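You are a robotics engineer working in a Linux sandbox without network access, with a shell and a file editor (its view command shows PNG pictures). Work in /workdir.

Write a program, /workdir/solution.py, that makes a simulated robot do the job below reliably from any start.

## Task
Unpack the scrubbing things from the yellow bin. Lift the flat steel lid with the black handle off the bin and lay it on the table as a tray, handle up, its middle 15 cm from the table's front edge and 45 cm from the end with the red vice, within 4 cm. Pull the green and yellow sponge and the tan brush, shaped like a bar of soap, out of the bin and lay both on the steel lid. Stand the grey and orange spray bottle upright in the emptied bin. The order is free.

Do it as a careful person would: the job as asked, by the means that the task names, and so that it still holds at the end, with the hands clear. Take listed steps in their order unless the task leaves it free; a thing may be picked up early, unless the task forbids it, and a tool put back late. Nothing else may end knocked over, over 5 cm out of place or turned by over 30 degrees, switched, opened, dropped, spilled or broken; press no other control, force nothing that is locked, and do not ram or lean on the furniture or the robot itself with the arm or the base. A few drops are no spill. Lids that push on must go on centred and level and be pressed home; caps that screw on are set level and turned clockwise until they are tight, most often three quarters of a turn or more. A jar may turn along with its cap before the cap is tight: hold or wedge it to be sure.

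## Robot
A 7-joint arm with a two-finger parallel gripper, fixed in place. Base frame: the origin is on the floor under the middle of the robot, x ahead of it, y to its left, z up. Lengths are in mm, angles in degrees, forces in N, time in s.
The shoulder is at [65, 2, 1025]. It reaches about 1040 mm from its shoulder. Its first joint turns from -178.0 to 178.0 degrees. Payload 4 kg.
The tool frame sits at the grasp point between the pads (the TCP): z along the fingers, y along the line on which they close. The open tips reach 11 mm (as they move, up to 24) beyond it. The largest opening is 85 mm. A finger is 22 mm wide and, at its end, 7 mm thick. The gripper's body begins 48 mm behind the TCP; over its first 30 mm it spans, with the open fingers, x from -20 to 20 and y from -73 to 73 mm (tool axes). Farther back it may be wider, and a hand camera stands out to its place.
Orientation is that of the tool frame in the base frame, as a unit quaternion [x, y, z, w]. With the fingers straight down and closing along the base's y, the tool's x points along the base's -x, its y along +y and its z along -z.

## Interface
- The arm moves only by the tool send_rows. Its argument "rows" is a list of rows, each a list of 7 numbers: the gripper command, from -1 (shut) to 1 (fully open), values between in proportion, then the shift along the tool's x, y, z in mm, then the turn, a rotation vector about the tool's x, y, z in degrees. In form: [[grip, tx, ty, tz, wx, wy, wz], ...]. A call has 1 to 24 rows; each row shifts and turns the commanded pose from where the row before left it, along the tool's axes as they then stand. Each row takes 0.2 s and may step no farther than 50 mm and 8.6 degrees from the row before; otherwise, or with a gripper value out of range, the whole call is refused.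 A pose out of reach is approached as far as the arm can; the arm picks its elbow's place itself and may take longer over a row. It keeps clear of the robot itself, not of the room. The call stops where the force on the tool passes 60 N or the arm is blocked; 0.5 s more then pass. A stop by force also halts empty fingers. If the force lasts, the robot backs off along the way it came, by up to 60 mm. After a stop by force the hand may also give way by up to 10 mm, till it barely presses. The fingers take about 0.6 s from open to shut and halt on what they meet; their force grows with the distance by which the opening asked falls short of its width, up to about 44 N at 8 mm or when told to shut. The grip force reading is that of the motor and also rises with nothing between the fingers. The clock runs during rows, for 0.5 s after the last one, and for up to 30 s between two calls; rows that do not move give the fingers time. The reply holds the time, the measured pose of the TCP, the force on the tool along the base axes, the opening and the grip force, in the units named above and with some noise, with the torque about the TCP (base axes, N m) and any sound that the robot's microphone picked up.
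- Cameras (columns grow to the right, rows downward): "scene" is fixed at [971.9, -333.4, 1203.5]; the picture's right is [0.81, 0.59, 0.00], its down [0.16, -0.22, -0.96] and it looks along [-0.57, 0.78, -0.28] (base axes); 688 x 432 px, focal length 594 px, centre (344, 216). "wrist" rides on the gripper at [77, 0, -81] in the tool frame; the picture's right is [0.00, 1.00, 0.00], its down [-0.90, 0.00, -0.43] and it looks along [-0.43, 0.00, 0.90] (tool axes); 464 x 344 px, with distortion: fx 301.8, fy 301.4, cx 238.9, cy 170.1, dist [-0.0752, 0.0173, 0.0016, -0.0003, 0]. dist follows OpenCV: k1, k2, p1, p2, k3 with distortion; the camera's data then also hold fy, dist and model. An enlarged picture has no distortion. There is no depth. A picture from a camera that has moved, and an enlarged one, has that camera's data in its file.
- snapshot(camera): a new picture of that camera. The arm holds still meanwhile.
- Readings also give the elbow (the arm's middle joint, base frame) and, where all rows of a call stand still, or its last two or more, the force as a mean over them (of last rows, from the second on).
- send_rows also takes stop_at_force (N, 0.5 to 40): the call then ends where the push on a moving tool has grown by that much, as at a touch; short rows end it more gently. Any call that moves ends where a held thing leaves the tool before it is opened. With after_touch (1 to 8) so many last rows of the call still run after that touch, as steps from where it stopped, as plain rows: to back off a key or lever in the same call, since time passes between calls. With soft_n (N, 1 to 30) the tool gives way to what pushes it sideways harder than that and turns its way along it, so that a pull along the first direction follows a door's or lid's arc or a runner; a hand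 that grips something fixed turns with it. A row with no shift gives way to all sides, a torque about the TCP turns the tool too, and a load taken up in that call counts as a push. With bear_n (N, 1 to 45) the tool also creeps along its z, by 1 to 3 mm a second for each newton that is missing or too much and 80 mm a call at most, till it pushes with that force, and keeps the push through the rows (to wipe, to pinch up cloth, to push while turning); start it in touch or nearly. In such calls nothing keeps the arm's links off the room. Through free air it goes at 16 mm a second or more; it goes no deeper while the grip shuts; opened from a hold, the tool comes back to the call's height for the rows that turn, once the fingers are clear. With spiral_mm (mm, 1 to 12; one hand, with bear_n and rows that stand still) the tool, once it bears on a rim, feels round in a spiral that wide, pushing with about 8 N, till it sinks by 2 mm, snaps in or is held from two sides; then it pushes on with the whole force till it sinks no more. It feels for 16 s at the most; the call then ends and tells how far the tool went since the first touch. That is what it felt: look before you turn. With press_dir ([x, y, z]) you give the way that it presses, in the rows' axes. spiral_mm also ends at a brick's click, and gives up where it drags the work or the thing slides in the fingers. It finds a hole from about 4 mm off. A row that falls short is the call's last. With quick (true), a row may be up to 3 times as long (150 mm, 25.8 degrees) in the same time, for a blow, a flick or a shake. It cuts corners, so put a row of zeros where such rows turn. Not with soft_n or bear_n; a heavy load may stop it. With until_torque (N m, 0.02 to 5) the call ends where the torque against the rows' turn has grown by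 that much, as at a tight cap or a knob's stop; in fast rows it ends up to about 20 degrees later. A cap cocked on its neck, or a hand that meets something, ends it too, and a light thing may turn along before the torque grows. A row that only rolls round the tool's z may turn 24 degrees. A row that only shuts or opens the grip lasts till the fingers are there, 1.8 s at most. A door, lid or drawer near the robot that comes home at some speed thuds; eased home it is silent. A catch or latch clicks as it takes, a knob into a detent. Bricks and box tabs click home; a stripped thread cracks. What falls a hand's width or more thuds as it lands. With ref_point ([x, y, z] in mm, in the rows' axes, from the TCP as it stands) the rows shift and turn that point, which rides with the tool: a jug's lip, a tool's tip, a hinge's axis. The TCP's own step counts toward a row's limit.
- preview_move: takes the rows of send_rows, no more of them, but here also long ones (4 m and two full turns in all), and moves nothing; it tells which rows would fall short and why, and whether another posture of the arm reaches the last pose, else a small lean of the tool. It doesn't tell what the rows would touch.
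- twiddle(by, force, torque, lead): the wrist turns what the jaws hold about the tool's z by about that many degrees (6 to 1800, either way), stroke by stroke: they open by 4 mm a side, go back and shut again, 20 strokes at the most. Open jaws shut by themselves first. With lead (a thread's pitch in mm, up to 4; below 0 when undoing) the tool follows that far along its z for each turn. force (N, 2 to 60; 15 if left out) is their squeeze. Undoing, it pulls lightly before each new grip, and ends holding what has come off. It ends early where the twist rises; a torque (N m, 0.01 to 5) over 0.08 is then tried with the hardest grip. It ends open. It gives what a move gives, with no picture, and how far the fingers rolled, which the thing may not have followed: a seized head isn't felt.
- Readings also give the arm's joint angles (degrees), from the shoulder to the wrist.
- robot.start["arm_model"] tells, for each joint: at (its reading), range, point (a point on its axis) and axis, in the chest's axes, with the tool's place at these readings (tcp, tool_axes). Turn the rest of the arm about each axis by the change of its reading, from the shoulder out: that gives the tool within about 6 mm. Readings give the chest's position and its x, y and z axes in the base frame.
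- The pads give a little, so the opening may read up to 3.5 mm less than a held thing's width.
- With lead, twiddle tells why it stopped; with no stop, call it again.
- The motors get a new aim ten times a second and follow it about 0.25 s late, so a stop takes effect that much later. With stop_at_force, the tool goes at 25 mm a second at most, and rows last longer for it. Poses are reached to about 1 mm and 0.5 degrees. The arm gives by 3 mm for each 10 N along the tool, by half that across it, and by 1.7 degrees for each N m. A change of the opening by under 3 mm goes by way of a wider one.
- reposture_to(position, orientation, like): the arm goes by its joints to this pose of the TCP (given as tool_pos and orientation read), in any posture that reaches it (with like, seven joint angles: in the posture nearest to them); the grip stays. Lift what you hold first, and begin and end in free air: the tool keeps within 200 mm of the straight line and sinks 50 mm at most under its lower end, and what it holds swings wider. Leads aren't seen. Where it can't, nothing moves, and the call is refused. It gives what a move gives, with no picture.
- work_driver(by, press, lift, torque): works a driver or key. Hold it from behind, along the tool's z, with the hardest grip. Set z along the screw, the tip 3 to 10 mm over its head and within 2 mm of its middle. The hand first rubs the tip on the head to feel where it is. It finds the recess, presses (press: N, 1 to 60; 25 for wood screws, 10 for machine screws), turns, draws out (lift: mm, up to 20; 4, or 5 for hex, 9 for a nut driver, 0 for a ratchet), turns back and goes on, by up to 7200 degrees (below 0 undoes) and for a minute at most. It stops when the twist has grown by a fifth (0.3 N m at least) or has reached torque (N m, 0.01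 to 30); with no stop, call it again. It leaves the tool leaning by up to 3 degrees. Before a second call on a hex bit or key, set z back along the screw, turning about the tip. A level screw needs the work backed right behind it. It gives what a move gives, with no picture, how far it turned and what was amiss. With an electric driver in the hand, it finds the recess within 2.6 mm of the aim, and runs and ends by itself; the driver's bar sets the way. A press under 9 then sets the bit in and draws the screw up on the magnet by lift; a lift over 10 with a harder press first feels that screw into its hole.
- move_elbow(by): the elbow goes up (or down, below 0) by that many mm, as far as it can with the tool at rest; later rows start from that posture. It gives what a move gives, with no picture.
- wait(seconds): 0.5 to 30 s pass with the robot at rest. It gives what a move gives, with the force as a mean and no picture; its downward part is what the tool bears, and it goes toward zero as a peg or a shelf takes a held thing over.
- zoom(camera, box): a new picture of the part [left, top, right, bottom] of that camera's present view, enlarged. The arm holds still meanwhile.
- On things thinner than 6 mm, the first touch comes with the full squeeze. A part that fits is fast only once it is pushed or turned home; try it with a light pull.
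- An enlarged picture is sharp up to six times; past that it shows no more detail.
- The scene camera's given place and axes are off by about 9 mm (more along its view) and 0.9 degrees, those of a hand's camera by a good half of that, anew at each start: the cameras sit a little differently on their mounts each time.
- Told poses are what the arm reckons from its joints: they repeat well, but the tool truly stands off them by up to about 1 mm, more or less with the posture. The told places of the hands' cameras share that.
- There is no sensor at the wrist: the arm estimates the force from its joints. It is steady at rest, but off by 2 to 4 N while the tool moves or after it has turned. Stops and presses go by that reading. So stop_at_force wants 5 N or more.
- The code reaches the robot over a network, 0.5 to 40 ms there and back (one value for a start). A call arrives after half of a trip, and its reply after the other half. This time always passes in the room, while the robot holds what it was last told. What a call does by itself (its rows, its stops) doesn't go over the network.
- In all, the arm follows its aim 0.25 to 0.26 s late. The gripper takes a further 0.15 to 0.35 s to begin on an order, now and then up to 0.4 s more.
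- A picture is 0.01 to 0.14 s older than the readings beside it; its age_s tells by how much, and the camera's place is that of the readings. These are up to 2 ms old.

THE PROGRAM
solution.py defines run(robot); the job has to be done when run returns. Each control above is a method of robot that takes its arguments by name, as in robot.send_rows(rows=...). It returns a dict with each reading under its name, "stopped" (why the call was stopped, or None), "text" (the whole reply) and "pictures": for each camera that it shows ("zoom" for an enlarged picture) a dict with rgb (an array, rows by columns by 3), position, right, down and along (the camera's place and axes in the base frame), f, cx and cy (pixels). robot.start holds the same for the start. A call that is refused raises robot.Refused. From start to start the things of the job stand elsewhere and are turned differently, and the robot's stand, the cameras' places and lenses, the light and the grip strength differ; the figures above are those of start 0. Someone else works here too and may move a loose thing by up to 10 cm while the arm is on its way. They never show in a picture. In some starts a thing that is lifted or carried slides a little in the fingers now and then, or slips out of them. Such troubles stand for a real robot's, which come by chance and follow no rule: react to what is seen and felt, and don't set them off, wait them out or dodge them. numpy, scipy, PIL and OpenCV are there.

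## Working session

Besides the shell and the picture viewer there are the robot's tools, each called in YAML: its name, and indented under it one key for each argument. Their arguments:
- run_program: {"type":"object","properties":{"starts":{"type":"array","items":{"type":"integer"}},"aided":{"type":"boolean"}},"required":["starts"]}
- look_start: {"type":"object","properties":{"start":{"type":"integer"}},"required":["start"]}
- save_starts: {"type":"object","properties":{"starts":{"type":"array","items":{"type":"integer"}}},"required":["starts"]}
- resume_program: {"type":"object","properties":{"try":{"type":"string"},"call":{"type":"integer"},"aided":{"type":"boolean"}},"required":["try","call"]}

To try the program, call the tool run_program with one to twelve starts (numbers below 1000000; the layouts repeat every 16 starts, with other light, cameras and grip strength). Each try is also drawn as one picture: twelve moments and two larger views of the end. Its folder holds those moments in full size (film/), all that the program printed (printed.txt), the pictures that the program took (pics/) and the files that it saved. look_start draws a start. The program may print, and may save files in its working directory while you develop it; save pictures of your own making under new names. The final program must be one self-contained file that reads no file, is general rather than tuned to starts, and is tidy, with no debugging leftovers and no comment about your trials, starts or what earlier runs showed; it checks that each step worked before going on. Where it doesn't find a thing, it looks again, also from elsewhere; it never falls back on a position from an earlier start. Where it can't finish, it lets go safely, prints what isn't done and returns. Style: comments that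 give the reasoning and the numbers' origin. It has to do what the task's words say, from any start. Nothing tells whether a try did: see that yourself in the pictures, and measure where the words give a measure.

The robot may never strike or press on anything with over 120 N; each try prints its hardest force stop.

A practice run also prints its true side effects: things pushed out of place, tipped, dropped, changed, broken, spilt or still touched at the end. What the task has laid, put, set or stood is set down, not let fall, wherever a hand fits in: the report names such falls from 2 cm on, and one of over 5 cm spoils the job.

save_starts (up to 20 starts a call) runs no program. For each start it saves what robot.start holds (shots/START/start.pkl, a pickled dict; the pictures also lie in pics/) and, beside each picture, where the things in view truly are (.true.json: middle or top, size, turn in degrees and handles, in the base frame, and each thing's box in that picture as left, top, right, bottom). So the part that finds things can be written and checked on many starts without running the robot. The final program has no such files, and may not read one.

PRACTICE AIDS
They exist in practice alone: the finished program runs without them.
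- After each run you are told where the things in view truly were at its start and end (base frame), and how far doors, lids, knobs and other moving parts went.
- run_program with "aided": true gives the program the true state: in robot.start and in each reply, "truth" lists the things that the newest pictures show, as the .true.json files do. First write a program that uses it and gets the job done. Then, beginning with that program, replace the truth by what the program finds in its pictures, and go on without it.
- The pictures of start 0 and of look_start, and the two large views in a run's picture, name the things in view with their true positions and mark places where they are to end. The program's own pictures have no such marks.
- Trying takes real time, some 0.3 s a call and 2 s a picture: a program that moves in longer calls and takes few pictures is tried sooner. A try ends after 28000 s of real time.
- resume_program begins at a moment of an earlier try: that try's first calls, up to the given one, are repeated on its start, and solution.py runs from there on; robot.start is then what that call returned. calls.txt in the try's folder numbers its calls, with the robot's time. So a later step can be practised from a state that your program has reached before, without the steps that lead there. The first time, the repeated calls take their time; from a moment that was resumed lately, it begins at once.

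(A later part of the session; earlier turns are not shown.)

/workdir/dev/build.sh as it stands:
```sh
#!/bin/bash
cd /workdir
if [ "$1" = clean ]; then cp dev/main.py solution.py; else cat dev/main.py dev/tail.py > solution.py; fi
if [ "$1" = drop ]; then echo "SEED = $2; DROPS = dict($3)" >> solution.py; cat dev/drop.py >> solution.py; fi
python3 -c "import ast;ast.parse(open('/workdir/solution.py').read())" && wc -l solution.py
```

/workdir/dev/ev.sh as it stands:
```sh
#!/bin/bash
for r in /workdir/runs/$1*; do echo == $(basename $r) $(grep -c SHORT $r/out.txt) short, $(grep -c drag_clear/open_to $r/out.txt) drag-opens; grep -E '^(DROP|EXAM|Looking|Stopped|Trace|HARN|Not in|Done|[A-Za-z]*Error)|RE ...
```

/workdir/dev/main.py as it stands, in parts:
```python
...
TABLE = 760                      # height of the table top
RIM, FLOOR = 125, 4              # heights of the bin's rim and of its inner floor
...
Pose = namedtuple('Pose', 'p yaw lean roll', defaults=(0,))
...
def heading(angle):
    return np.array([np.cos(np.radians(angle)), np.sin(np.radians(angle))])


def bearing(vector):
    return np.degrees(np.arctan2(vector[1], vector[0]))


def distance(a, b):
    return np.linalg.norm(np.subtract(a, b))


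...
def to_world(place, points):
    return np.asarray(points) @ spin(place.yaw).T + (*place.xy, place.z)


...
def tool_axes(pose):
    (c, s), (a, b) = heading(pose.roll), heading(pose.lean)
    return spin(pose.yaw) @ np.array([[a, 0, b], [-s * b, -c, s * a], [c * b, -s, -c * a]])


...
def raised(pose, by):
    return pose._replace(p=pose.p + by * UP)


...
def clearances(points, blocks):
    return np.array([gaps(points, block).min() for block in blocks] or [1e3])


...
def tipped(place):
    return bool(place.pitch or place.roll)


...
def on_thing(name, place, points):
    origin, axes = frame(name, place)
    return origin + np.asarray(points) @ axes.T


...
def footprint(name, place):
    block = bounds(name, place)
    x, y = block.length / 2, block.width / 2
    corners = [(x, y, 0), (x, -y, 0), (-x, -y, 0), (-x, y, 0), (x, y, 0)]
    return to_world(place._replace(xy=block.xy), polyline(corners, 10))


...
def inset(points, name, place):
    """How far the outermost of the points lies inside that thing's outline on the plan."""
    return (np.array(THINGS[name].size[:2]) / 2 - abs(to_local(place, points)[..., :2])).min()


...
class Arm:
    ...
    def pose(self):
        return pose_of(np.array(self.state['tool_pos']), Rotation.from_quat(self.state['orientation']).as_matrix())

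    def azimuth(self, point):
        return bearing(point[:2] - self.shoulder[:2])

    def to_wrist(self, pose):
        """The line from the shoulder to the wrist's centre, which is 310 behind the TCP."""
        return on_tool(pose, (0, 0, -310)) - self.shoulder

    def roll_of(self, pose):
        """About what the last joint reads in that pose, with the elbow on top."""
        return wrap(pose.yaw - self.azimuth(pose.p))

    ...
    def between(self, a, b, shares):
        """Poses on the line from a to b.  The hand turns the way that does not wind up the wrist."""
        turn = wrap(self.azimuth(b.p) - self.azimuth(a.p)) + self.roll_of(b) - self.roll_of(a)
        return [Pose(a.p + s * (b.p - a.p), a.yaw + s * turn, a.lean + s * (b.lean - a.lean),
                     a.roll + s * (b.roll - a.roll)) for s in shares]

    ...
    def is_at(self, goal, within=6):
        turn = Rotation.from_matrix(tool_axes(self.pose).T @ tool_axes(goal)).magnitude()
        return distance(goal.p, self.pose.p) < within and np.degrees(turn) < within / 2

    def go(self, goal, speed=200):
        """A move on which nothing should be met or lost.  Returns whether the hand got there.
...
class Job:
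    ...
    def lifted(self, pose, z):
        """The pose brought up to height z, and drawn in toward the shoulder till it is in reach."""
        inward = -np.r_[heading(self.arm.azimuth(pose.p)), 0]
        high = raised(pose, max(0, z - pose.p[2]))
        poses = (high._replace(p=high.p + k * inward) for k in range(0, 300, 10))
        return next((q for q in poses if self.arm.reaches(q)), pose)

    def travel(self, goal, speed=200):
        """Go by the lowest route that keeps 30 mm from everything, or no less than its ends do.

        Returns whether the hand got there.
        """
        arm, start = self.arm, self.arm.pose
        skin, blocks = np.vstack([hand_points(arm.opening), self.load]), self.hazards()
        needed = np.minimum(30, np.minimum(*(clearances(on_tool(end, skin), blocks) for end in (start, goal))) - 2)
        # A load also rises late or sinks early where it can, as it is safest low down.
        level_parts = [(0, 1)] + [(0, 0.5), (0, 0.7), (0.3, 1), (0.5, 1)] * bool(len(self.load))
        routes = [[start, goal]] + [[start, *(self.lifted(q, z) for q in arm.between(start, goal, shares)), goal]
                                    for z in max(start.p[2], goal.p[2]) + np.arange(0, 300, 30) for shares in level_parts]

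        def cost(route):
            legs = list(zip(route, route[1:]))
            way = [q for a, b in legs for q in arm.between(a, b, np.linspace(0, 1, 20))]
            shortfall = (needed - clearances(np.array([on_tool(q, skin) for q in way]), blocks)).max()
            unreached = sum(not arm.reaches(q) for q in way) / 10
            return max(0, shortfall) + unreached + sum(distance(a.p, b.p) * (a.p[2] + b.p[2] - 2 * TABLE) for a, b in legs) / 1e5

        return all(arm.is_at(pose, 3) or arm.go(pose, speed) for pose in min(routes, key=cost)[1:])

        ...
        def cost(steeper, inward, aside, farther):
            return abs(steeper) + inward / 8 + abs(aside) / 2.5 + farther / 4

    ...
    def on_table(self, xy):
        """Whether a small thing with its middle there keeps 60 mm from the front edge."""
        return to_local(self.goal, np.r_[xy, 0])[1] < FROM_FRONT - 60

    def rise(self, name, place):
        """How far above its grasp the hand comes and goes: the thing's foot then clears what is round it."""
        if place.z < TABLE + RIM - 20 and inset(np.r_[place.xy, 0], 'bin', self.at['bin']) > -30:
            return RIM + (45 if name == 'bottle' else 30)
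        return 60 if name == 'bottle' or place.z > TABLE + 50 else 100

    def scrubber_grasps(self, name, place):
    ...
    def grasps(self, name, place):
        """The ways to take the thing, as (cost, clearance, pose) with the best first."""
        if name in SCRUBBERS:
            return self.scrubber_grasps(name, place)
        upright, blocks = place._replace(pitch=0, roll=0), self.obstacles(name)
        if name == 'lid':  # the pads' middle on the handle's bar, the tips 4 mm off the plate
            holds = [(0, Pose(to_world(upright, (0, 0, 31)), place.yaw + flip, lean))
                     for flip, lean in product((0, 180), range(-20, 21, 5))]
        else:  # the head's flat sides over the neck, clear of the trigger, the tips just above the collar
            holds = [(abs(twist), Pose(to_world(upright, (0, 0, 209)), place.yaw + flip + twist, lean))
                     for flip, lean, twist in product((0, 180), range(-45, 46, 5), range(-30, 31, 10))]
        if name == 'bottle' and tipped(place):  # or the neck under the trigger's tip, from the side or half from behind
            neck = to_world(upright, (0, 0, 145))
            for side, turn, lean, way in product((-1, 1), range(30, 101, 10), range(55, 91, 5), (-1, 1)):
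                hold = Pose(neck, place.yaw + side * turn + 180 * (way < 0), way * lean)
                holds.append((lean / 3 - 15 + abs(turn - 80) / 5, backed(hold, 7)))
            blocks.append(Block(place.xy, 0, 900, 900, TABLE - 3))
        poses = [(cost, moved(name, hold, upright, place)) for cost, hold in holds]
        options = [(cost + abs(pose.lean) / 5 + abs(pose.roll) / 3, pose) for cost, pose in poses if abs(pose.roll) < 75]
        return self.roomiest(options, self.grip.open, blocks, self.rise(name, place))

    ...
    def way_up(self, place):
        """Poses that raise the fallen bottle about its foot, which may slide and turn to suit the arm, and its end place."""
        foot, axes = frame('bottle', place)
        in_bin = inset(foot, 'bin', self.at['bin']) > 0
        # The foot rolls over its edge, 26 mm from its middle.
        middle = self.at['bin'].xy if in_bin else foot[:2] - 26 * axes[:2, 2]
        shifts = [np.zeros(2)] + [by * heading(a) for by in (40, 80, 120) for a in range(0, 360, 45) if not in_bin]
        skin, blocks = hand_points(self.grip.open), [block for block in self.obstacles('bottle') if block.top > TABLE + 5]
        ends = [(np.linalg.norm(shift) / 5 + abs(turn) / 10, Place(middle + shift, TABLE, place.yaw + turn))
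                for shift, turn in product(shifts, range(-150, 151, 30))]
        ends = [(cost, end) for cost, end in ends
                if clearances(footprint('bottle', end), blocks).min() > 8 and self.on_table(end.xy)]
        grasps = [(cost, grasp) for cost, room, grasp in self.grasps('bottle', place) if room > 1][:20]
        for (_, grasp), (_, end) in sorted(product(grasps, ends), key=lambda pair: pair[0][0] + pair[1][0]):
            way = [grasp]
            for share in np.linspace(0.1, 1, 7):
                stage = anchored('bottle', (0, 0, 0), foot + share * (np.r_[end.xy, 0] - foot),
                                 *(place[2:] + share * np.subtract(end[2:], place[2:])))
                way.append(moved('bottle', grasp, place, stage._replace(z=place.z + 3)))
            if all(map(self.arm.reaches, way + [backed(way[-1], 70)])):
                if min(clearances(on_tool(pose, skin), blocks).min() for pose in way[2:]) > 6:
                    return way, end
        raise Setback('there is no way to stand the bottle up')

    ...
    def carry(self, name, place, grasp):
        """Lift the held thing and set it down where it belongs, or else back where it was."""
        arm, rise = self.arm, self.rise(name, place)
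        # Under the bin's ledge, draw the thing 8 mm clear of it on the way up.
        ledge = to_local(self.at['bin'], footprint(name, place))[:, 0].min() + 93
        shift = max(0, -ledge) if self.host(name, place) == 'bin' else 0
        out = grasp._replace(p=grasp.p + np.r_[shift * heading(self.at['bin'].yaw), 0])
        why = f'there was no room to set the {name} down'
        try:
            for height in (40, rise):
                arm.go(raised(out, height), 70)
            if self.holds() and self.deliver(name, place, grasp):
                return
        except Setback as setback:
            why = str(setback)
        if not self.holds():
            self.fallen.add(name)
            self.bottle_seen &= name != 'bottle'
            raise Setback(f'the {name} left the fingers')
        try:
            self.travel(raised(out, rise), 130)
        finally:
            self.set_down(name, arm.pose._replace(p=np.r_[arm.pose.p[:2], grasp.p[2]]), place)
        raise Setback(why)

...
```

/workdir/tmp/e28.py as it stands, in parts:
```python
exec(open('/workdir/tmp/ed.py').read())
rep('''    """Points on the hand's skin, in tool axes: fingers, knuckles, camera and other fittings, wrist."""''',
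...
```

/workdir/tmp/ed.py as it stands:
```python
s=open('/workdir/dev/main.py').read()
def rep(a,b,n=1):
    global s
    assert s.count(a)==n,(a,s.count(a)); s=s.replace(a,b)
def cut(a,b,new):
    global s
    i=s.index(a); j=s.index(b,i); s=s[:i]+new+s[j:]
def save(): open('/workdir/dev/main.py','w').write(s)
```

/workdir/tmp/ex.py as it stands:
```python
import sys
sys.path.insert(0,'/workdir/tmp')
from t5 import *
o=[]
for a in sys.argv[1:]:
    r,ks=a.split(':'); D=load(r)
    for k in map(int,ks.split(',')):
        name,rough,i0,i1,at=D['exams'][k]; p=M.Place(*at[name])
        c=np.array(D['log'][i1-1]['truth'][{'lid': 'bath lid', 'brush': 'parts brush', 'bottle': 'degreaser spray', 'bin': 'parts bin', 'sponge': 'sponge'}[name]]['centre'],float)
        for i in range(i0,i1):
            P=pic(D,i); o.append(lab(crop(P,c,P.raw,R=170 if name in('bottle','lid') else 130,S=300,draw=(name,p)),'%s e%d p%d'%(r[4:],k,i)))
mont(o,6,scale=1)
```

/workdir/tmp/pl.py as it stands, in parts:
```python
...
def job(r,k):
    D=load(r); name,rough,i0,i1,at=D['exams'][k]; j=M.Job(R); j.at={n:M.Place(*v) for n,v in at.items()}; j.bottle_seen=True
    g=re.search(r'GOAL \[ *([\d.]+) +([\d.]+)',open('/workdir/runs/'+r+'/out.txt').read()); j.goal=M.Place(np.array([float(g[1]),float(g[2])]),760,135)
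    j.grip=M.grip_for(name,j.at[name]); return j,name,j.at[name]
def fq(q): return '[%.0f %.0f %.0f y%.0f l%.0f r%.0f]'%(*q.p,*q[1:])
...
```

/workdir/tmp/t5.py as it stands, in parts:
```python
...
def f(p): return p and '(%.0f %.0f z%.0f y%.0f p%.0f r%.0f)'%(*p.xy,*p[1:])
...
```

run_program:
  starts: [1,3,5,8]
  aided: true

```text
start 1: the program ran to its end; ended at 1043 s after 336 calls; force stops 0; side effects: spray tipped; spray was dropped, not set down; degreaser spray was let fall 19 cm into its place; picture: runs/022_start1/film.png
truly, at the start (base frame, mm): bath lid middle [318.0, 466.0, 901.0], turned -137.0 degrees; table front strip top [445.0, 304.0, 760.0], turned -45.0 degrees; degreaser spray middle [562.0, 306.0, 872.0], turned 11.0 degrees; degreaser spray trigger middle [532.0, 300.0, 940.0], turned to -0.0 degrees (shut 0.0, open 20.0); parts bin middle [307.0, 456.0, 822.0], turned -47.0 degrees; hollow-ended pulley middle [593.0, 451.0, 790.0], turned to 0.0 degrees (shut 0.0, open 360.0); brushed motor middle [498.0, 525.0, 779.0], turned 136.0 degrees; five-way motor plug middle [585.0, 421.0, 764.0], turned 32.0 degrees; motor lead middle [609.0, 405.0, 766.0]; ferrite-lead round stepper motor middle [594.0, 452.0, 770.0], turned -46.0 degrees; pinion middle [652.0, 399.0, 790.0], turned to -0.0 degrees (shut 0.0, open 360.0)
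truly, at the end (base frame, mm): bath lid middle [153.0, 624.0, 776.0], turned -44.0 degrees; table front strip top [445.0, 304.0, 760.0], turned -45.0 degrees; sponge middle [75.0, 671.0, 782.0]; parts brush middle [192.0, 662.0, 783.0], turned -44.0 degrees; degreaser spray middle [657.0, 448.0, 792.0], turned -63.0 degrees; motor bin top [307.0, 456.0, 764.0], turned -47.0 degrees; parts bin middle [307.0, 456.0, 822.0], turned -47.0 degrees; hollow-ended pulley middle [582.0, 491.0, 790.0], turned to 0.0 degrees (shut 0.0, open 360.0); pinion middle [675.0, 386.0, 790.0], turned to 0.0 degrees (shut 0.0, open 360.0); brushed motor middle [498.0, 525.0, 779.0], turned 136.0 degrees; brass-pinion round stepper motor middle [673.0, 386.0, 771.0], turned -114.0 degrees; ferrite-lead round stepper motor middle [583.0, 492.0, 770.0], turned -54.0 degrees; pinion middle [648.0, 493.0, 787.0], turned to 0.0 degrees (shut 0.0, open 360.0); pinion middle [523.0, 552.0, 779.0], turned to -0.0 degrees (shut 0.0, open 360.0); pinion middle [710.0, 418.0, 784.0], turned to -0.0 degrees (shut 0.0, open 360.0); end-stop lead middle [708.0, 425.0, 782.0]
truly, parts that move: degreaser spray trigger turns from 0 (shut) to 20 (open) degrees: -0 at the start, -0 to -0 on the way, -0 at the end; hollow-ended pulley turns from 0 (shut) to 360 (open) degrees: 0 at the start, 0 to 0 on the way, 0 at the end; pinion turns from 0 (shut) to 360 (open) degrees: -0 at the start, -0 to -0 on the way, -0 at the end; motor bell turns from 0 (shut) to 360 (open) degrees: 0.1 at the start, 0.1 to 0.1 on the way, 0.1 at the end; brass gear turns from 0 (shut) to 360 (open) degrees: 0 at the start, 0 to 0 on the way, -0 at the end; large flanged pulley turns from 0 (shut) to 360 (open) degrees: 0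 at the start, 0 to 0 on the way, 0 at the end; vice jaw slides from 0 (shut) to 80 (open) mm: 0 at the start, 0 to 0 on the way, 0 at the end; pinion turns from 0 (shut) to 360 (open) degrees: -0 at the start, -0 to -0 on the way, -0 at the end
 again: there is no way to stand the bottle up.
HARNESS gives up Counter({'bottle': 6, 'brush': 3, 'lid': 1, 'sponge': 1})
Not in place, or not seen to be: bottle.
GOAL [156.7 619.2] true [155. 622.]

start 3: the program ran to its end; ended at 962 s after 308 calls; force stops 0; side effects: spray tipped; spray was dropped, not set down; degreaser spray was let fall 22 cm into its place; picture: runs/022_start3/film.png
truly, at the start (base frame, mm): bath lid middle [535.0, 384.0, 901.0], turned 137.0 degrees; table front strip top [516.0, 304.0, 760.0], turned -45.0 degrees; sponge middle [491.0, 424.0, 780.0]; parts brush middle [564.0, 356.0, 781.0], turned 137.0 degrees; degreaser spray middle [751.0, 57.0, 872.0], turned -135.0 degrees
truly, at the end (base frame, mm): bath lid middle [227.0, 622.0, 776.0], turned 135.0 degrees; table front strip top [516.0, 304.0, 760.0], turned -45.0 degrees; sponge middle [147.0, 670.0, 782.0]; parts brush middle [265.0, 659.0, 783.0], turned -45.0 degrees; degreaser spray middle [737.0, 362.0, 797.0], turned 141.0 degrees; motor bin top [524.0, 394.0, 764.0], turned -133.0 degrees; parts bin middle [524.0, 394.0, 822.0], turned -133.0 degrees; hollow-ended pulley middle [664.0, 450.0, 790.0], turned to 0.0 degrees (shut 0.0, open 360.0); five-way motor plug middle [650.0, 426.0, 764.0], turned 45.0 degrees; motor lead middle [677.0, 415.0, 766.0]; pinion middle [721.0, 415.0, 790.0], turned to -1.0 degrees (shut 0.0, open 360.0); ferrite-lead round stepper motor middle [665.0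, 451.0, 770.0], turned -46.0 degrees; brass-pinion round stepper motor middle [719.0, 415.0, 771.0], turned -94.0 degrees; brushed motor middle [569.0, 525.0, 779.0], turned 136.0 degrees; motor lead middle [683.0, 478.0, 771.0]; degreaser spray trigger middle [804.0, 394.0, 804.0], turned to -0.0 degrees (shut 0.0, open 20.0)
truly, parts that move: degreaser spray trigger turns from 0 (shut) to 20 (open) degrees: -0 at the start, -0 to -0 on the way, -0 at the end; hollow-ended pulley turns from 0 (shut) to 360 (open) degrees: 0 at the start, 0 to 0 on the way, 0 at the end; pinion turns from 0 (shut) to 360 (open) degrees: -0 at the start, -0 to -0 on the way, -0 at the end; pinion turns from 0 (shut) to 360 (open) degrees: -0 at the start, -0 to -0 on the way, -0 at the end; pinion turns from 0 (shut) to 360 (open) degrees: -0 at the start, -1 to -0 on the way, -1 at the end; pinion turns from 0 (shut) to 360 (open) degrees: -0 at the start, -0 to -0 on the way, -0 at the end; brass gear turns from 0 (shut) to 360 (open) degrees: 0 at the start, 0 to 0 on the way, 0 at the end; motor bell turns from 0 (shut) to 360 (open) degrees: 0.1 at the start, 0.1 to 0.1 on the way, 0.1 at the end
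 again: there is no way to stand the bottle up.
HARNESS gives up Counter({'bottle': 6, 'lid': 1, 'brush': 1, 'sponge': 1})
Not in place, or not seen to be: bottle.
GOAL [227.  621.9] true [226. 622.]

start 5: the program ran to its end; ended at 1645 s after 546 calls; force stops 0; side effects: spray tipped; motor bin was pushed out of place; spray was dropped, not set down; degreaser spray was let fall 18 cm into its place; picture: runs/022_start5/film.png
truly, at the start (base frame, mm): bath lid middle [486.0, 358.0, 901.0], turned -41.0 degrees; sponge middle [531.0, 318.0, 780.0]; parts brush middle [456.0, 384.0, 781.0], turned -41.0 degrees; degreaser spray middle [799.0, 93.0, 872.0], turned 172.0 degrees
truly, at the end (base frame, mm): bath lid middle [258.0, 658.0, 776.0], turned -45.0 degrees; table front strip top [551.0, 340.0, 760.0], turned -45.0 degrees; sponge middle [339.0, 613.0, 782.0]; parts brush middle [222.0, 618.0, 783.0], turned -45.0 degrees; degreaser spray middle [475.0, 205.0, 859.0], turned 0.0 degrees; motor bin top [474.0, 294.0, 764.0], turned 32.0 degrees; degreaser spray trigger middle [437.0, 158.0, 903.0], turned to -0.0 degrees (shut 0.0, open 20.0); parts bin middle [474.0, 294.0, 822.0], turned 32.0 degrees; motor lead middle [715.0, 440.0, 766.0]; five-way motor plug middle [691.0, 457.0, 764.0], turned 32.0 degrees; pinion middle [758.0, 435.0, 790.0], turned to -0.0 degrees (shut 0.0, open 360.0); hollow-ended pulley middle [700.0, 486.0, 790.0], turned to 0.0 degrees (shut 0.0, open 360.0)
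truly, parts that move: degreaser spray trigger turns from 0 (shut) to 20 (open) degrees: -0 at the start, -0 to -0 on the way, -0 at the end; hollow-ended pulley turns from 0 (shut) to 360 (open) degrees: 0 at the start, 0 to 0 on the way, 0 at the end; pinion turns from 0 (shut) to 360 (open) degrees: -0 at the start, -0 to -0 on the way, -0 at the end; motor bell turns from 0 (shut) to 360 (open) degrees: 0.1 at the start, 0.1 to 0.1 on the way, 0.1 at the end; large flanged pulley turns from 0 (shut) to 360 (open) degrees: 0 at the start, 0 to 0 on the way, 0 at the end; vice jaw slides from 0 (shut) to 80 (open) mm: 0 at the start, 0 to 0 on the way, 0 at the end; brass gear turns from 0 (shut) to 360 (open) degrees: 0 at the start, 0 to 0 on the way, 0 at the end; pinion turns from 0 (shut) to 360 (open) degrees: -0 at the start, -0 to -0 on the way, -0 at the end
 again: there is no way to stand the bottle up.
HARNESS gives up Counter({'bottle': 6, 'brush': 3, 'lid': 1, 'sponge': 1})
Not in place, or not seen to be: bottle.
GOAL [255.9 658.8] true [261. 658.]

start 8: the program ran to its end; ended at 1218 s after 422 calls; force stops 0; side effects: spray tipped; spray was dropped, not set down; degreaser spray was let fall 17 cm into its place; picture: runs/022_start8/film.png
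truly, at the start (base frame, mm): bath lid middle [509.0, 270.0, 901.0], turned -34.0 degrees; sponge middle [558.0, 236.0, 780.0]; parts brush middle [476.0, 292.0, 781.0], turned -34.0 degrees; degreaser spray middle [814.0, 70.0, 872.0], turned 161.0 degrees; parts bin middle [521.0, 261.0, 822.0], turned 56.0 degrees
truly, at the end (base frame, mm): bath lid middle [223.0, 623.0, 776.0], turned -45.0 degrees; table front strip top [516.0, 304.0, 760.0], turned -45.0 degrees; sponge middle [142.0, 668.0, 782.0]; parts brush middle [259.0, 659.0, 783.0], turned -45.0 degrees; degreaser spray middle [515.0, 319.0, 872.0], turned 104.0 degrees; degreaser spray trigger middle [533.0, 344.0, 940.0], turned to -0.0 degrees (shut 0.0, open 20.0); parts bin middle [539.0, 278.0, 822.0], turned 67.0 degrees; brushed motor middle [569.0, 526.0, 779.0], turned 136.0 degrees; hollow-ended pulley middle [664.0, 451.0, 790.0], turned to 0.0 degrees (shut 0.0, open 360.0); five-way motor plug middle [656.0, 421.0, 764.0], turned 32.0 degrees; ferrite-lead round stepper motor middle [665.0, 452.0, 770.0], turned -46.0 degrees; motor lead middle [679.0, 405.0, 766.0]; phase wire middle [521.0, 564.0, 767.0]; phase wire middle [518.0, 568.0, 766.0]; phase wire middle [514.0, 571.0, 765.0]; pinion middle [723.0, 399.0, 790.0], turned to -0.0 degrees (shut 0.0, open 360.0)
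truly, parts that move: degreaser spray trigger turns from 0 (shut) to 20 (open) degrees: -0 at the start, -0 to -0 on the way, -0 at the end; pinion turns from 0 (shut) to 360 (open) degrees: -0 at the start, -0 to -0 on the way, -0 at the end; hollow-ended pulley turns from 0 (shut) to 360 (open) degrees: 0 at the start, 0 to 0 on the way, 0 at the end; pinion turns from 0 (shut) to 360 (open) degrees: -0 at the start, -0 to -0 on the way, -0 at the end; pinion turns from 0 (shut) to 360 (open) degrees: -0 at the start, -0 to -0 on the way, -0 at the end; motor bell turns from 0 (shut) to 360 (open) degrees: 0.1 at the start, 0.1 to 0.1 on the way, 0.1 at the end; large flanged pulley turns from 0 (shut) to 360 (open) degrees: 0 at the start, 0 to 0 on the way, 0 at the end; vice jaw slides from 0 (shut) to 80 (open) mm: 0 at the start, 0 to 0 on the way, 0 at the end
again: the hand met something above the bottle.
HARNESS gives up Counter({'bottle': 6, 'lid': 1, 'brush': 1, 'sponge': 1})
Not in place, or not seen to be: bottle.
GOAL [222.7 623. ] true [226. 622.]
```

```bash
cd /workdir; dev/ev.sh 022 60 | grep -v REFUSED | uniq
```

```text
== 022_start1 0 short, 1 drag-opens
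  > the hand met something above the brush.
DROP bottle [476.1 360.3 351.7] bin-local [-59.3 183.6]
  E0 bottle (662 441 z760 y116 p0 r90) true (657, 448, 792, -63.0, 92)
  > there is no way to stand the bottle up.
  E1 bottle (662 440 z760 y117 p0 r90) true (657, 448, 792, -63.0, 92)
  > there is no way to stand the bottle up.
  E2 bottle (662 440 z760 y117 p0 r90) true (657, 448, 792, -63.0, 92)
  > there is no way to stand the bottle up.
  E3 bottle (662 439 z760 y117 p0 r90) true (657, 448, 792, -63.0, 92)
  > there is no way to stand the bottle up.
  E4 bottle (662 441 z760 y116 p0 r90) true (657, 448, 792, -63.0, 92)
  > there is no way to stand the bottle up.
  E5 bottle (662 440 z760 y117 p0 r90) true (657, 448, 792, -63.0, 92)
  > there is no way to stand the bottle up.
HARNESS gives up Counter({'bottle': 6, 'brush': 3, 'lid': 1, 'sponge': 1})
Not in place, or not seen to be: bottle.
== 022_start3 0 short, 0 drag-opens
DROP bottle [656.7 188.3 360.9] bin-local [-237.5   62.6]
  E0 bottle (731 365 z760 y-39 p4 r-82) true (737, 362, 797, 141.0, 84)
  > there is no way to stand the bottle up.
  E1 bottle (730 365 z760 y-39 p3 r-83) true (737, 362, 797, 141.0, 84)
  > there is no way to stand the bottle up.
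  E2 bottle (730 365 z760 y-39 p4 r-83) true (737, 362, 797, 141.0, 84)
  > there is no way to stand the bottle up.
  E3 bottle (730 365 z760 y-39 p3 r-83) true (737, 362, 797, 141.0, 84)
  > there is no way to stand the bottle up.
  E4 bottle (731 365 z760 y-39 p4 r-83) true (737, 362, 797, 141.0, 84)
  > there is no way to stand the bottle up.
  E5 bottle (730 365 z760 y-39 p3 r-83) true (737, 362, 797, 141.0, 84)
  > there is no way to stand the bottle up.
HARNESS gives up Counter({'bottle': 6, 'lid': 1, 'brush': 1, 'sponge': 1})
Not in place, or not seen to be: bottle.
== 022_start5 0 short, 1 drag-opens
  > the brush is no longer where it was seen.
DROP bottle [568.2 287.2 383.4] bin-local [92.1  0.7]
  E0 bottle (443 353 z779 y-46 p0 r52) true (442, 342, 860, 134.0, 44)
  E1 bottle (450 374 z764 y227 p0 r0) true (446, 369, 876, 45.0, 0)
HARNESS takes the bottle out again
  E2 bottle (663 197 z760 y-140 p0 r0) true (658, 192, 872, 39.0, 0)
HARNESS takes the bottle out again
DROP bottle [520.7 310.9 383.2] bin-local [41.4  4. ]
  E3 bottle (479 205 z760 y-178 p8 r-43) true (475, 205, 859, 0.0, 45)
  > there is no way to stand the bottle up.
  E4 bottle (479 205 z760 y-178 p8 r-43) true (475, 205, 859, 0.0, 45)
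  > there is no way to stand the bottle up.
  E5 bottle (479 205 z760 y-178 p8 r-43) true (475, 205, 859, 0.0, 45)
  > there is no way to stand the bottle up.
  E6 bottle (479 205 z760 y-178 p8 r-43) true (475, 205, 859, 0.0, 45)
  > there is no way to stand the bottle up.
  E7 bottle (479 205 z760 y-178 p8 r-43) true (475, 205, 859, 0.0, 45)
  > there is no way to stand the bottle up.
  E8 bottle (479 205 z760 y-178 p8 r-43) true (475, 205, 859, 0.0, 45)
  > there is no way to stand the bottle up.
HARNESS gives up Counter({'bottle': 6, 'brush': 3, 'lid': 1, 'sponge': 1})
Not in place, or not seen to be: bottle.
== 022_start8 0 short, 0 drag-opens
DROP bottle [569.5 228.1 364.7] bin-local [57.6 -0.2]
  E0 bottle (572 227 z764 y328 p0 r0) true (576, 225, 876, 149.0, 0)
HARNESS takes the bottle out again
DROP bottle [605.2 204.9 382.8] bin-local [100.   -0.1]
  E1 bottle (512 321 z762 y-98 p-46 r-12) true (517, 318, 873, 82.0, 46)
  > the hand met something above the bottle.
  E2 bottle (513 321 z761 y-97 p-46 r-12) true (517, 318, 873, 83.0, 46)
  > the hand met something above the bottle.
  E3 bottle (513 322 z762 y-93 p-45 r-15) true (517, 318, 873, 85.0, 46)
  > there is no way to stand the bottle up.
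  E4 bottle (512 321 z763 y-94 p-45 r-15) true (517, 318, 873, 85.0, 46)
  > there is no way to stand the bottle up.
  E5 bottle (512 322 z762 y-93 p-45 r-15) true (517, 318, 873, 85.0, 46)
  > the hand met something above the bottle.
  E6 bottle (512 323 z760 y-90 p-44 r-16) true (516, 319, 873, 90.0, 46)
  > the hand met something above the bottle.
HARNESS gives up Counter({'bottle': 6, 'lid': 1, 'brush': 1, 'sponge': 1})
Not in place, or not seen to be: bottle.
```

```bash
cd /workdir && for r in runs/013_start10 runs/014_start11 runs/017_start10; do echo == $r; grep -n -E 'truth degreaser spray |left the|held thing' $r/out.txt | cut -c1-175 | head -9; done; grep -l 'held thing\|left the tool' runs/0[12]*/out.txt; grep -h -E 'carry.*(left|leaves|slipped)' runs/01[3478]*/out.txt | cut -c1-220
```

```text
== runs/013_start10
98:  #68 t=147.1 carry/travel [174.1, 584.7, 981.1] F [-3.1, -0.1, 0.8] w 0.0 22.5 [ 59  62 -80  50  65 105  34] stopped in row 13: the held thing left the tool; the commanded
102:Looking again: stopped in row 13: the held thing left the tool; the commanded pose is now the measured one.
208:      truth degreaser spray [627.0, 231.0, 872.0] -> [627.0, 230.0, 913.0] -140.0 0 rel [  7.   6. -97.]
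210:      truth degreaser spray [627.0, 230.0, 913.0] -> [628.0, 230.0, 932.0] -140.0 0 rel [  8.   6. -96.]
212:      truth degreaser spray [628.0, 230.0, 932.0] -> [590.0, 215.0, 1052.0] -140.0 0 rel [  8.   6. -96.]
213:  #144 t=295.8 carry/travel [443.2, 342.4, 1149.3] F [-0.4, 1.0, -1.2] w 0.0 21.9 [ 18  42 -72  47  43 111  -4] stopped in row 11: the held thing left the tool; the comman
214:      truth degreaser spray [590.0, 215.0, 1052.0] -> [526.0, 276.0, 874.0] -128.0 8 rel [  83.  -66. -275.]
216:      truth degreaser spray [526.0, 276.0, 874.0] -> [517.0, 284.0, 873.0] -128.0 2 rel [  72.  -56. -276.]
218:      truth degreaser spray [517.0, 284.0, 873.0] -> [516.0, 285.0, 873.0] -128.0 1 rel [  71.  -55. -276.]
== runs/014_start11
108:  #75 t=155.0 carry/deliver/travel/<genexpr> [231.0, 580.6, 974.1] F [2.5, 0.1, -1.4] w 0.0 16.5 [108  61  95  77 -76  93  61] stopped in row 24: the held thing left the t
112:Looking again: the brush left the fingers.
== runs/017_start10
201:      truth degreaser spray [627.0, 230.0, 872.0] -> [621.0, 226.0, 880.0] -138.0 0 rel [   1.    2. -129.]
203:      truth degreaser spray [621.0, 226.0, 880.0] -> [621.0, 225.0, 901.0] -138.0 0 rel [   1.    1. -128.]
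204:  #137 t=318.9 carry/deliver/travel [534.2, 289.3, 1117.0] F [0.3, 0.5, 0.9] w 0.0 21.9 [ 11  48 -73  42  50 110  -2] stopped in row 9: the held thing left the tool; the c
205:      truth degreaser spray [621.0, 225.0, 901.0] -> [495.0, 409.0, 846.0] -140.0 53 rel [ -39.  120. -271.]
209:Looking again: the bottle left the fingers.
266:      truth degreaser spray [495.0, 409.0, 846.0] -> [500.0, 409.0, 846.0] -138.0 53 rel [ 26. -13. -26.]
270:      truth degreaser spray [500.0, 409.0, 846.0] -> [505.0, 403.0, 858.0] -138.0 48 rel [ 25. -11. -28.]
272:      truth degreaser spray [505.0, 403.0, 858.0] -> [515.0, 392.0, 865.0] -137.0 40 rel [ 22.  -8. -31.]
274:      truth degreaser spray [515.0, 392.0, 865.0] -> [526.0, 379.0, 871.0] -136.0 33 rel [ 19.  -5. -35.]
runs/013_start10/out.txt
runs/014_start11/out.txt
runs/014_start12/out.txt
runs/014_start2/out.txt
runs/015_start4/out.txt
runs/017_start10/out.txt
runs/017_start13/out.txt
runs/017_start2/out.txt
runs/021_start4/out.txt
runs/022_start5/out.txt
  #68 t=147.1 carry/travel [174.1, 584.7, 981.1] F [-3.1, -0.1, 0.8] w 0.0 22.5 [ 59  62 -80  50  65 105  34] stopped in row 13: the held thing left the tool; the commanded pose is now the measured one 
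  #144 t=295.8 carry/travel [443.2, 342.4, 1149.3] F [-0.4, 1.0, -1.2] w 0.0 21.9 [ 18  42 -72  47  43 111  -4] stopped in row 11: the held thing left the tool; the commanded pose is now the measured one 
  #75 t=155.0 carry/deliver/travel/<genexpr> [231.0, 580.6, 974.1] F [2.5, 0.1, -1.4] w 0.0 16.5 [108  61  95  77 -76  93  61] stopped in row 24: the held thing left the tool; the commanded pose is now the measured one 
  #69 t=139.8 carry [409.5, 320.4, 834.2] F [-0.1, -0.6, 0.2] w 0.0 22.4 [ 66  38  26 100  -8  44 104] stopped in row 6: the held thing left the tool; the commanded pose is now the measured one 
  #74 t=147.3 carry/deliver/travel/<genexpr> [294.0, 606.3, 976.0] F [-0.9, -0.3, -0.4] w 0.0 29.8 [ 73  43  21  60 -27  71  57] stopped in row 15: the held thing left the tool; the commanded pose is now the measured one
  #137 t=318.9 carry/deliver/travel [534.2, 289.3, 1117.0] F [0.3, 0.5, 0.9] w 0.0 21.9 [ 11  48 -73  42  50 110  -2] stopped in row 9: the held thing left the tool; the commanded pose is now the measured one 
  #109 t=238.6 carry/deliver/travel [274.2, 567.7, 946.6] F [0.0, -0.5, 1.0] w 0.0 28.7 [ 86  48  40  58 -29  82 -99] stopped in row 1: the held thing left the tool; the commanded pose is now the measured one 
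  #167 t=370.5 carry [277.4, 589.1, 883.0] F [-0.1, 1.4, -2.2] w 0.0 29.4 [ 53  56 -39  58  31  74  34] stopped in row 8: the held thing left the tool; the commanded pose is now the measured one 
  #73 t=160.2 carry/deliver/travel [350.9, 531.7, 949.9] F [0.6, 1.2, -1.2] w 0.0 25.3 [ 50  38 -14  74   3  58  27] stopped in row 1: the held thing left the tool; the commanded pose is now the measured one 
```

```bash
cd /workdir && python3 tmp/ex.py 022_start1:0 022_start3:0 022_start5:3 022_start8:1 2>&1 | tail -3
```

```text
(no output)
```

View /workdir/tmp/a.png

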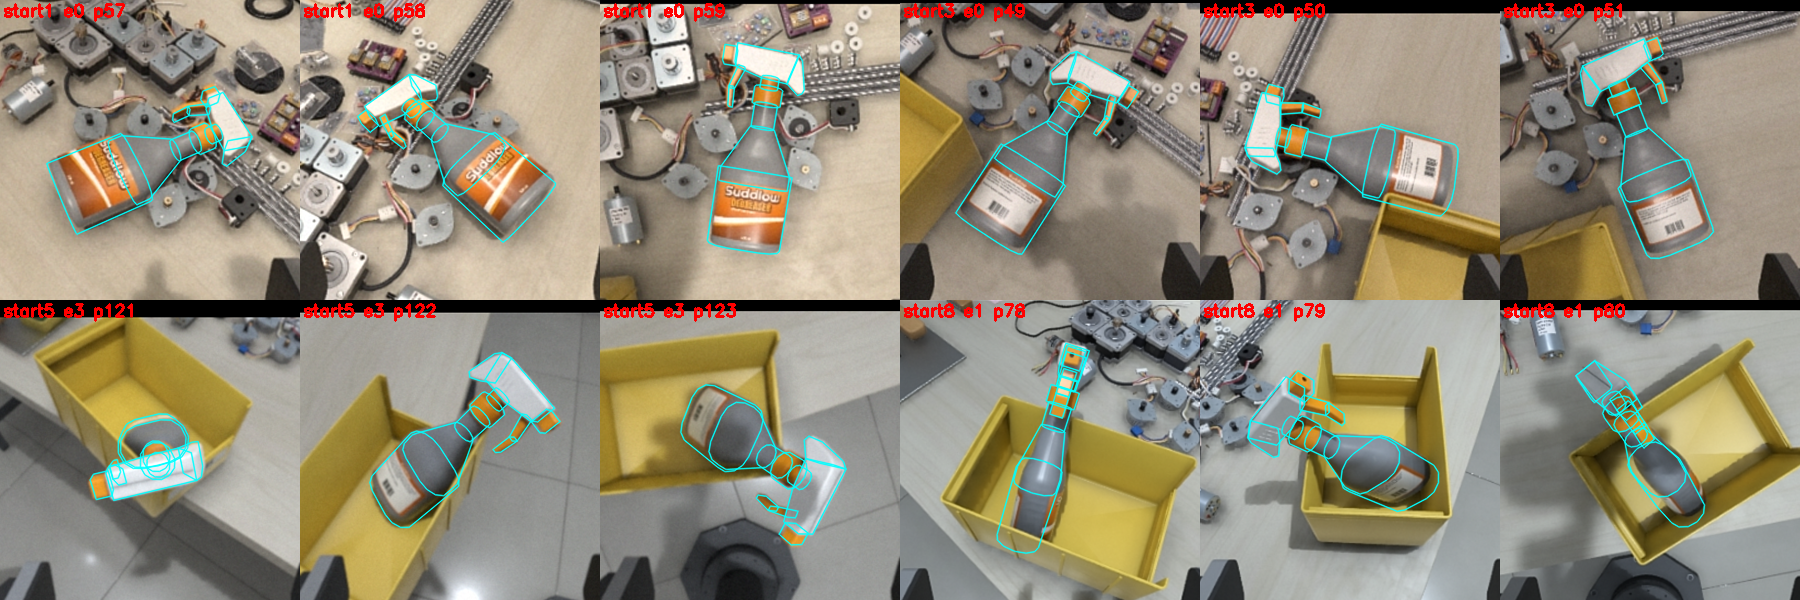

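```bash
cd /workdir && cat > tmp/t30.py <<'EOF'
import sys
sys.path.insert(0,'/workdir/tmp')
from pl import *
def why(arm,pose):
    line=arm.to_wrist(pose); span=np.linalg.norm(line); o=[]
    if not line[:2]@M.heading(arm.azimuth(pose.p))>100: o.append('behind')
    if not (line[0]>-10 or abs(line[1])>350): o.append('body')
    if span<=300: o.append('near')
    if span>=718: return o+['far%.0f'%span]
    if not -130<arm.roll_of(pose)<150: o.append('roll%.0f'%arm.roll_of(pose))
    slope = np.arcsin(line[2] / span) - np.arccos((span ** 2 + 314 ** 2 - 421 ** 2) / (2 * span * 314))
    fo = np.r_[M.heading(M.bearing(line)) * np.cos(slope), np.sin(slope)]; b=np.degrees(np.arccos(fo@M.tool_axes(pose)[:,2]))
    if b>112: o.append('bend%.0f'%b)
    return o
if __name__=='__main__':
  for r,k in (('022_start1',1),('022_start3',1),('022_start5',4),('022_start8',2)):
    j,name,p=job(r,k); print('==',r,f(p),f(j.at['bin']),M.on_thing(name,p,[(0,0,0),(0,0,209)]).round().tolist())
    G=j.grasps(name,p); print(len(G),'in reach',sum(g[1]>1 for g in G),'with room')
    for c,room,q in G[:4]: print('  %.1f %.1f'%(c,room),fq(q))
    real=j.arm.reaches; j.arm.reaches=lambda q: True
    G=[g for g in j.grasps(name,p) if g[1]>1]; print(len(G),'with room at all')
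    for c,room,q in G[::max(1,len(G)//7)]: print('  %.1f %.1f'%(c,room),fq(q),why(j.arm,q),why(j.arm,M.raised(q,j.rise(name,p))))
EOF
python3 tmp/t30.py; grep -n -B7 'met something above the bottle' runs/022_start8/out.txt | grep -v pic | cut -c1-170 | head -16
```

```text
== 022_start1 (662 440 z760 y117 p0 r90) (308 455 z760 y223 p0 r0) [[562.0, 390.0, 786.0], [748.0, 484.0, 786.0]]
0 in reach 0 with room
68 with room at all
  12.3 11.2 [694 457 792 y-153 l35 r0] ['far958'] ['far961']
  14.7 6.3 [695 456 792 y27 l-35 r10] ['far953'] ['far956']
  15.9 7.1 [694 455 792 y-153 l20 r-10] ['far881'] ['far887']
  17.0 15.0 [691 455 793 y27 l0 r-0] ['far782'] ['far790']
  19.6 6.7 [693 457 792 y-153 l25 r10] ['far919'] ['far924']
  21.7 9.1 [691 456 793 y27 l-5 r-10] ['far818'] ['far826']
  28.9 3.3 [694 454 792 y-153 l15 r-20] ['far852'] ['far858']
  31.0 2.2 [695 455 792 y27 l-30 r20] ['far928'] ['far931']
== 022_start3 (730 365 z760 y-39 p3 r-83) (525 396 z760 y137 p0 r0) [[659.0, 279.0, 787.0], [791.0, 439.0, 813.0]]
1 in reach 1 with room
  57.0 2.7 [746 393 810 y43 l11 r-46]
193 with room at all
  11.1 27.2 [752 393 811 y50 l-28 r-7] ['far925'] ['far931']
  16.4 22.7 [752 393 811 y48 l-27 r-17] ['far915'] ['far920']
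  20.5 27.2 [752 389 812 y-128 l3 r-13] ['far841'] ['far849']
  28.7 17.5 [749 394 811 y45 l-11 r-36] ['far825'] ['far829']
  40.6 6.8 [791 439 813 y-158 l26 r75] ['far1065'] ['far1059']
  51.4 7.5 [791 439 813 y34 l-47 r-66] ['far1095'] ['far1090']
  58.6 10.7 [791 439 813 y-115 l39 r-62] ['far1140'] ['far1136']
  68.9 3.8 [791 439 813 y-140 l72 r56] ['far1150'] ['far1143']
== 022_start5 (479 205 z760 y-178 p8 r-43) (474 293 z760 y302 p0 r0) [[488.0, 282.0, 780.0], [471.0, 139.0, 932.0]]
172 in reach 104 with room
  14.4 25.3 [471 139 932 y10 l1 r42]
  14.9 25.3 [471 139 932 y10 l-4 r42]
  15.4 25.2 [471 139 932 y10 l6 r42]
  15.9 24.2 [471 139 932 y10 l-9 r42]
266 with room at all
  14.4 25.3 [471 139 932 y-170 l-1 r-42] ['roll171'] ['roll171']
  24.3 25.1 [471 139 932 y23 l-5 r40] [] []
  28.9 22.4 [471 139 932 y176 l-22 r-44] ['roll158'] ['roll158']
  33.9 24.8 [471 139 932 y176 l-47 r-44] ['near', 'roll158'] ['near', 'roll158']
  38.8 23.0 [471 139 932 y162 l22 r-43] [] []
  43.3 27.0 [471 139 932 y-146 l-57 r-36] ['near', 'roll-165'] ['roll-165']
  47.9 24.4 [471 139 932 y149 l21 r-41] [] []
== 022_start8 (513 321 z761 y-97 p-46 r-12) (540 277 z760 y337 p0 r0) [[480.0, 246.0, 792.0], [541.0, 386.0, 934.0]]
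73 in reach 1 with room
  34.6 30.3 [541 386 934 y54 l-1 r-13]
  55.6 -0.8 [518 348 894 y159 l-53 r47]
  55.6 -0.8 [518 348 894 y-21 l53 r-47]
  58.5 -1.5 [518 346 895 y-173 l-33 r43]
266 with room at all
  3.2 30.2 [541 386 934 y74 l-2 r9] [] ['far757']
  15.9 36.3 [541 386 934 y67 l-27 r1] ['far769'] ['far827']
  22.3 34.1 [541 386 934 y81 l-35 r16] ['far812'] ['far861']
  28.1 29.2 [541 386 934 y-91 l3 r-23] ['far747'] ['far808']
  34.1 34.9 [541 386 934 y-91 l33 r-23] ['far818'] ['far865']
  40.1 128.6 [541 386 934 y89 l-63 r23] ['far855'] ['far879']
  45.6 30.3 [541 386 934 y-126 l56 r13] ['far864'] ['far896']
422-  #272 t=691.4 stand_up/take/open_to [533.1, 391.2, 1103.2] F [-2.5, -1.2, -0.8] w 46.4 0.1 [ 48  46   6  28  10 105  12] E1315  
424-  #274 t=696.7 stand_up/take/feel/hmove [535.0, 392.0, 997.6] F [1.2, 0.0, 0.0] w 46.4 0.0 [48 44  6 51 10 84  8] E1325  
425-  #275 t=698.3 stand_up/take/feel/hmove [535.7, 391.6, 988.3] F [-0.6, 0.0, 1.1] w 46.4 0.2 [49 44  6 52 10 82  7] E1324 stopped in row 5: the force on the tool chang
426-  #276 t=699.5 stand_up/take/feel/hmove [535.0, 391.8, 988.3] F [-1.2, -0.1, 2.3] w 46.4 0.4 [48 44  5 53 10 82  7] E1327 stopped in row 3: the force on the tool chan
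427-  #277 t=700.6 stand_up/open_to [534.7, 391.5, 988.3] F [0.8, 1.9, 3.3] w 46.4 0.8 [48 44  5 52 10 82  7] E1325  
428-  #278 t=702.9 stand_up/hmove [521.6, 402.0, 1056.0] F [-0.7, -0.2, 0.0] w 46.4 0.1 [50 44  5 41 10 94  8] E1326  
429:Looking again: the hand met something above the bottle.
--
474-  #303 t=806.9 stand_up/take/open_to [534.5, 391.5, 1102.9] F [-0.7, -0.7, -0.2] w 46.4 0.1 [ 46  46   1  28  13 104  11] E1318  
476-  #305 t=812.2 stand_up/take/feel/hmove [534.3, 390.4, 997.6] F [0.2, 0.8, 1.3] w 46.4 0.0 [46 44  0 52 13 83  6] E1329  
477-  #306 t=813.8 stand_up/take/feel/hmove [534.4, 391.4, 988.4] F [-0.3, 0.2, 2.0] w 46.4 0.2 [46 44  1 53 13 82  6] E1327 stopped in row 5: the force on the tool chang
478-  #307 t=815.0 stand_up/take/feel/hmove [534.9, 390.9, 988.4] F [-0.3, -0.5, 0.9] w 46.4 0.8 [46 44  0 52 13 82  6] E1326 stopped in row 3: the force on the tool chan
479-  #308 t=816.1 stand_up/open_to [534.9, 390.9, 988.4] F [0.2, -0.6, 0.5] w 46.4 0.4 [46 44  0 52 13 82  6] E1326  
480-  #309 t=818.4 stand_up/hmove [522.0, 400.5, 1056.1] F [0.0, -0.1, -0.8] w 46.4 0.1 [48 44  0 41 13 94  8] E1329  
481:Looking again: the hand met something above the bottle.
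--
```

```bash
cd /workdir && cat > tmp/e29.py <<'EOF'
exec(open('/workdir/tmp/ed.py').read())
cut("        # A load also rises late or sinks early","        def cost(route):",'''        lower, higher = sorted((start.p[2], goal.p[2]))
        # The shares of the way at which the climb begins, it ends, and the descent begins.
        profiles = [(0, 0, 1)]
        if len(self.load):  # which is safest low down
            profiles += [(0, 0, 0.5), (0, 0, 0.7), (0, 0.2, 1), (0.2, 0.3, 1), (0.35, 0.45, 1), (0.5, 0.6, 1)]
        routes = [[start, goal]]
        for z, shares in product(higher + np.arange(0, 300, 30), profiles):
            low, *high = arm.between(start, goal, shares)
            routes.append([start, raised(low, start.p[2] - low.p[2]), *(self.lifted(q, z) for q in high), goal])

''')
cut("            return max(0, shortfall) + unreached","        return all(arm.is_at(pose, 3)",'''            exposure = sum(distance(a.p, b.p) * ((a.p[2] + b.p[2]) / 2 - lower + 50) for a, b in legs)
            return max(0, shortfall) + unreached + exposure / 5e4

''')
rep('''        if place.z < TABLE + RIM - 20 and inset(np.r_[place.xy, 0], 'bin', self.at['bin']) > -30:
            return RIM + (45 if name == 'bottle' else 30)
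        return 60 if name == 'bottle' or place.z > TABLE + 50 else 100
''','''        if name == 'bottle' and tipped(place):  # it is stood up, not lifted
            return 70
        if place.z < TABLE + RIM - 20 and inset(np.r_[place.xy, 0], 'bin', self.at['bin']) > -30:
            return RIM + (45 if name == 'bottle' else 30)
        return 45 if name == 'bottle' or place.z > TABLE + 50 else 100
''')
rep('''            holds = [(abs(twist), Pose(to_world(upright, (0, 0, 209)), place.yaw + flip + twist, lean))
                     for flip, lean, twist in product((0, 180), range(-45, 46, 5), range(-30, 31, 10))]
''','''            twists = range(-10, 11, 10) if tipped(place) else range(-30, 31, 10)  # as far as the opening allows
            holds = [(abs(twist), Pose(to_world(upright, (0, 0, 209)), place.yaw + flip + twist, lean))
                     for flip, lean, twist in product((0, 180), range(-45, 46, 5), twists)]
''')
rep("if clearances(footprint('bottle', end), blocks).min() > 8 and self.on_table(end.xy)]","if clearances(footprint('bottle', end), blocks).min() > 8 and (in_bin or self.on_table(end.xy))]")
rep('''            for height in (40, rise):
                arm.go(raised(out, height), 70)
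''','''            for height in sorted({45, rise}):
                arm.go(raised(out, height), 70)
''')
save()
EOF
python3 tmp/e29.py; cat > tmp/t31.py <<'EOF'
import sys
sys.path.insert(0,'/workdir/tmp')
from pl import *
for r,k in (('022_start1',1),('022_start3',1),('022_start5',4),('022_start8',2),('019_start11',3)):
    j,name,p=job(r,k)
    try: w,e=j.way_up(p); print(r,fq(w[0]),fq(w[-1]),f(e))
    except M.Setback as s: print(r,s)
EOF
python3 tmp/t31.py; dev/build.sh
```

```text
022_start1 there is no way to stand the bottle up
022_start3 there is no way to stand the bottle up
022_start5 [471 139 932 y10 l1 r42] [474 293 972 y2 l-10 r0] (474 293 z760 y-178 p0 r0)
022_start8 [541 386 934 y74 l-2 r9] [540 277 973 y83 l45 r0] (540 277 z760 y-97 p0 r0)
019_start11 there is no way to stand the bottle up
1521 solution.py
```

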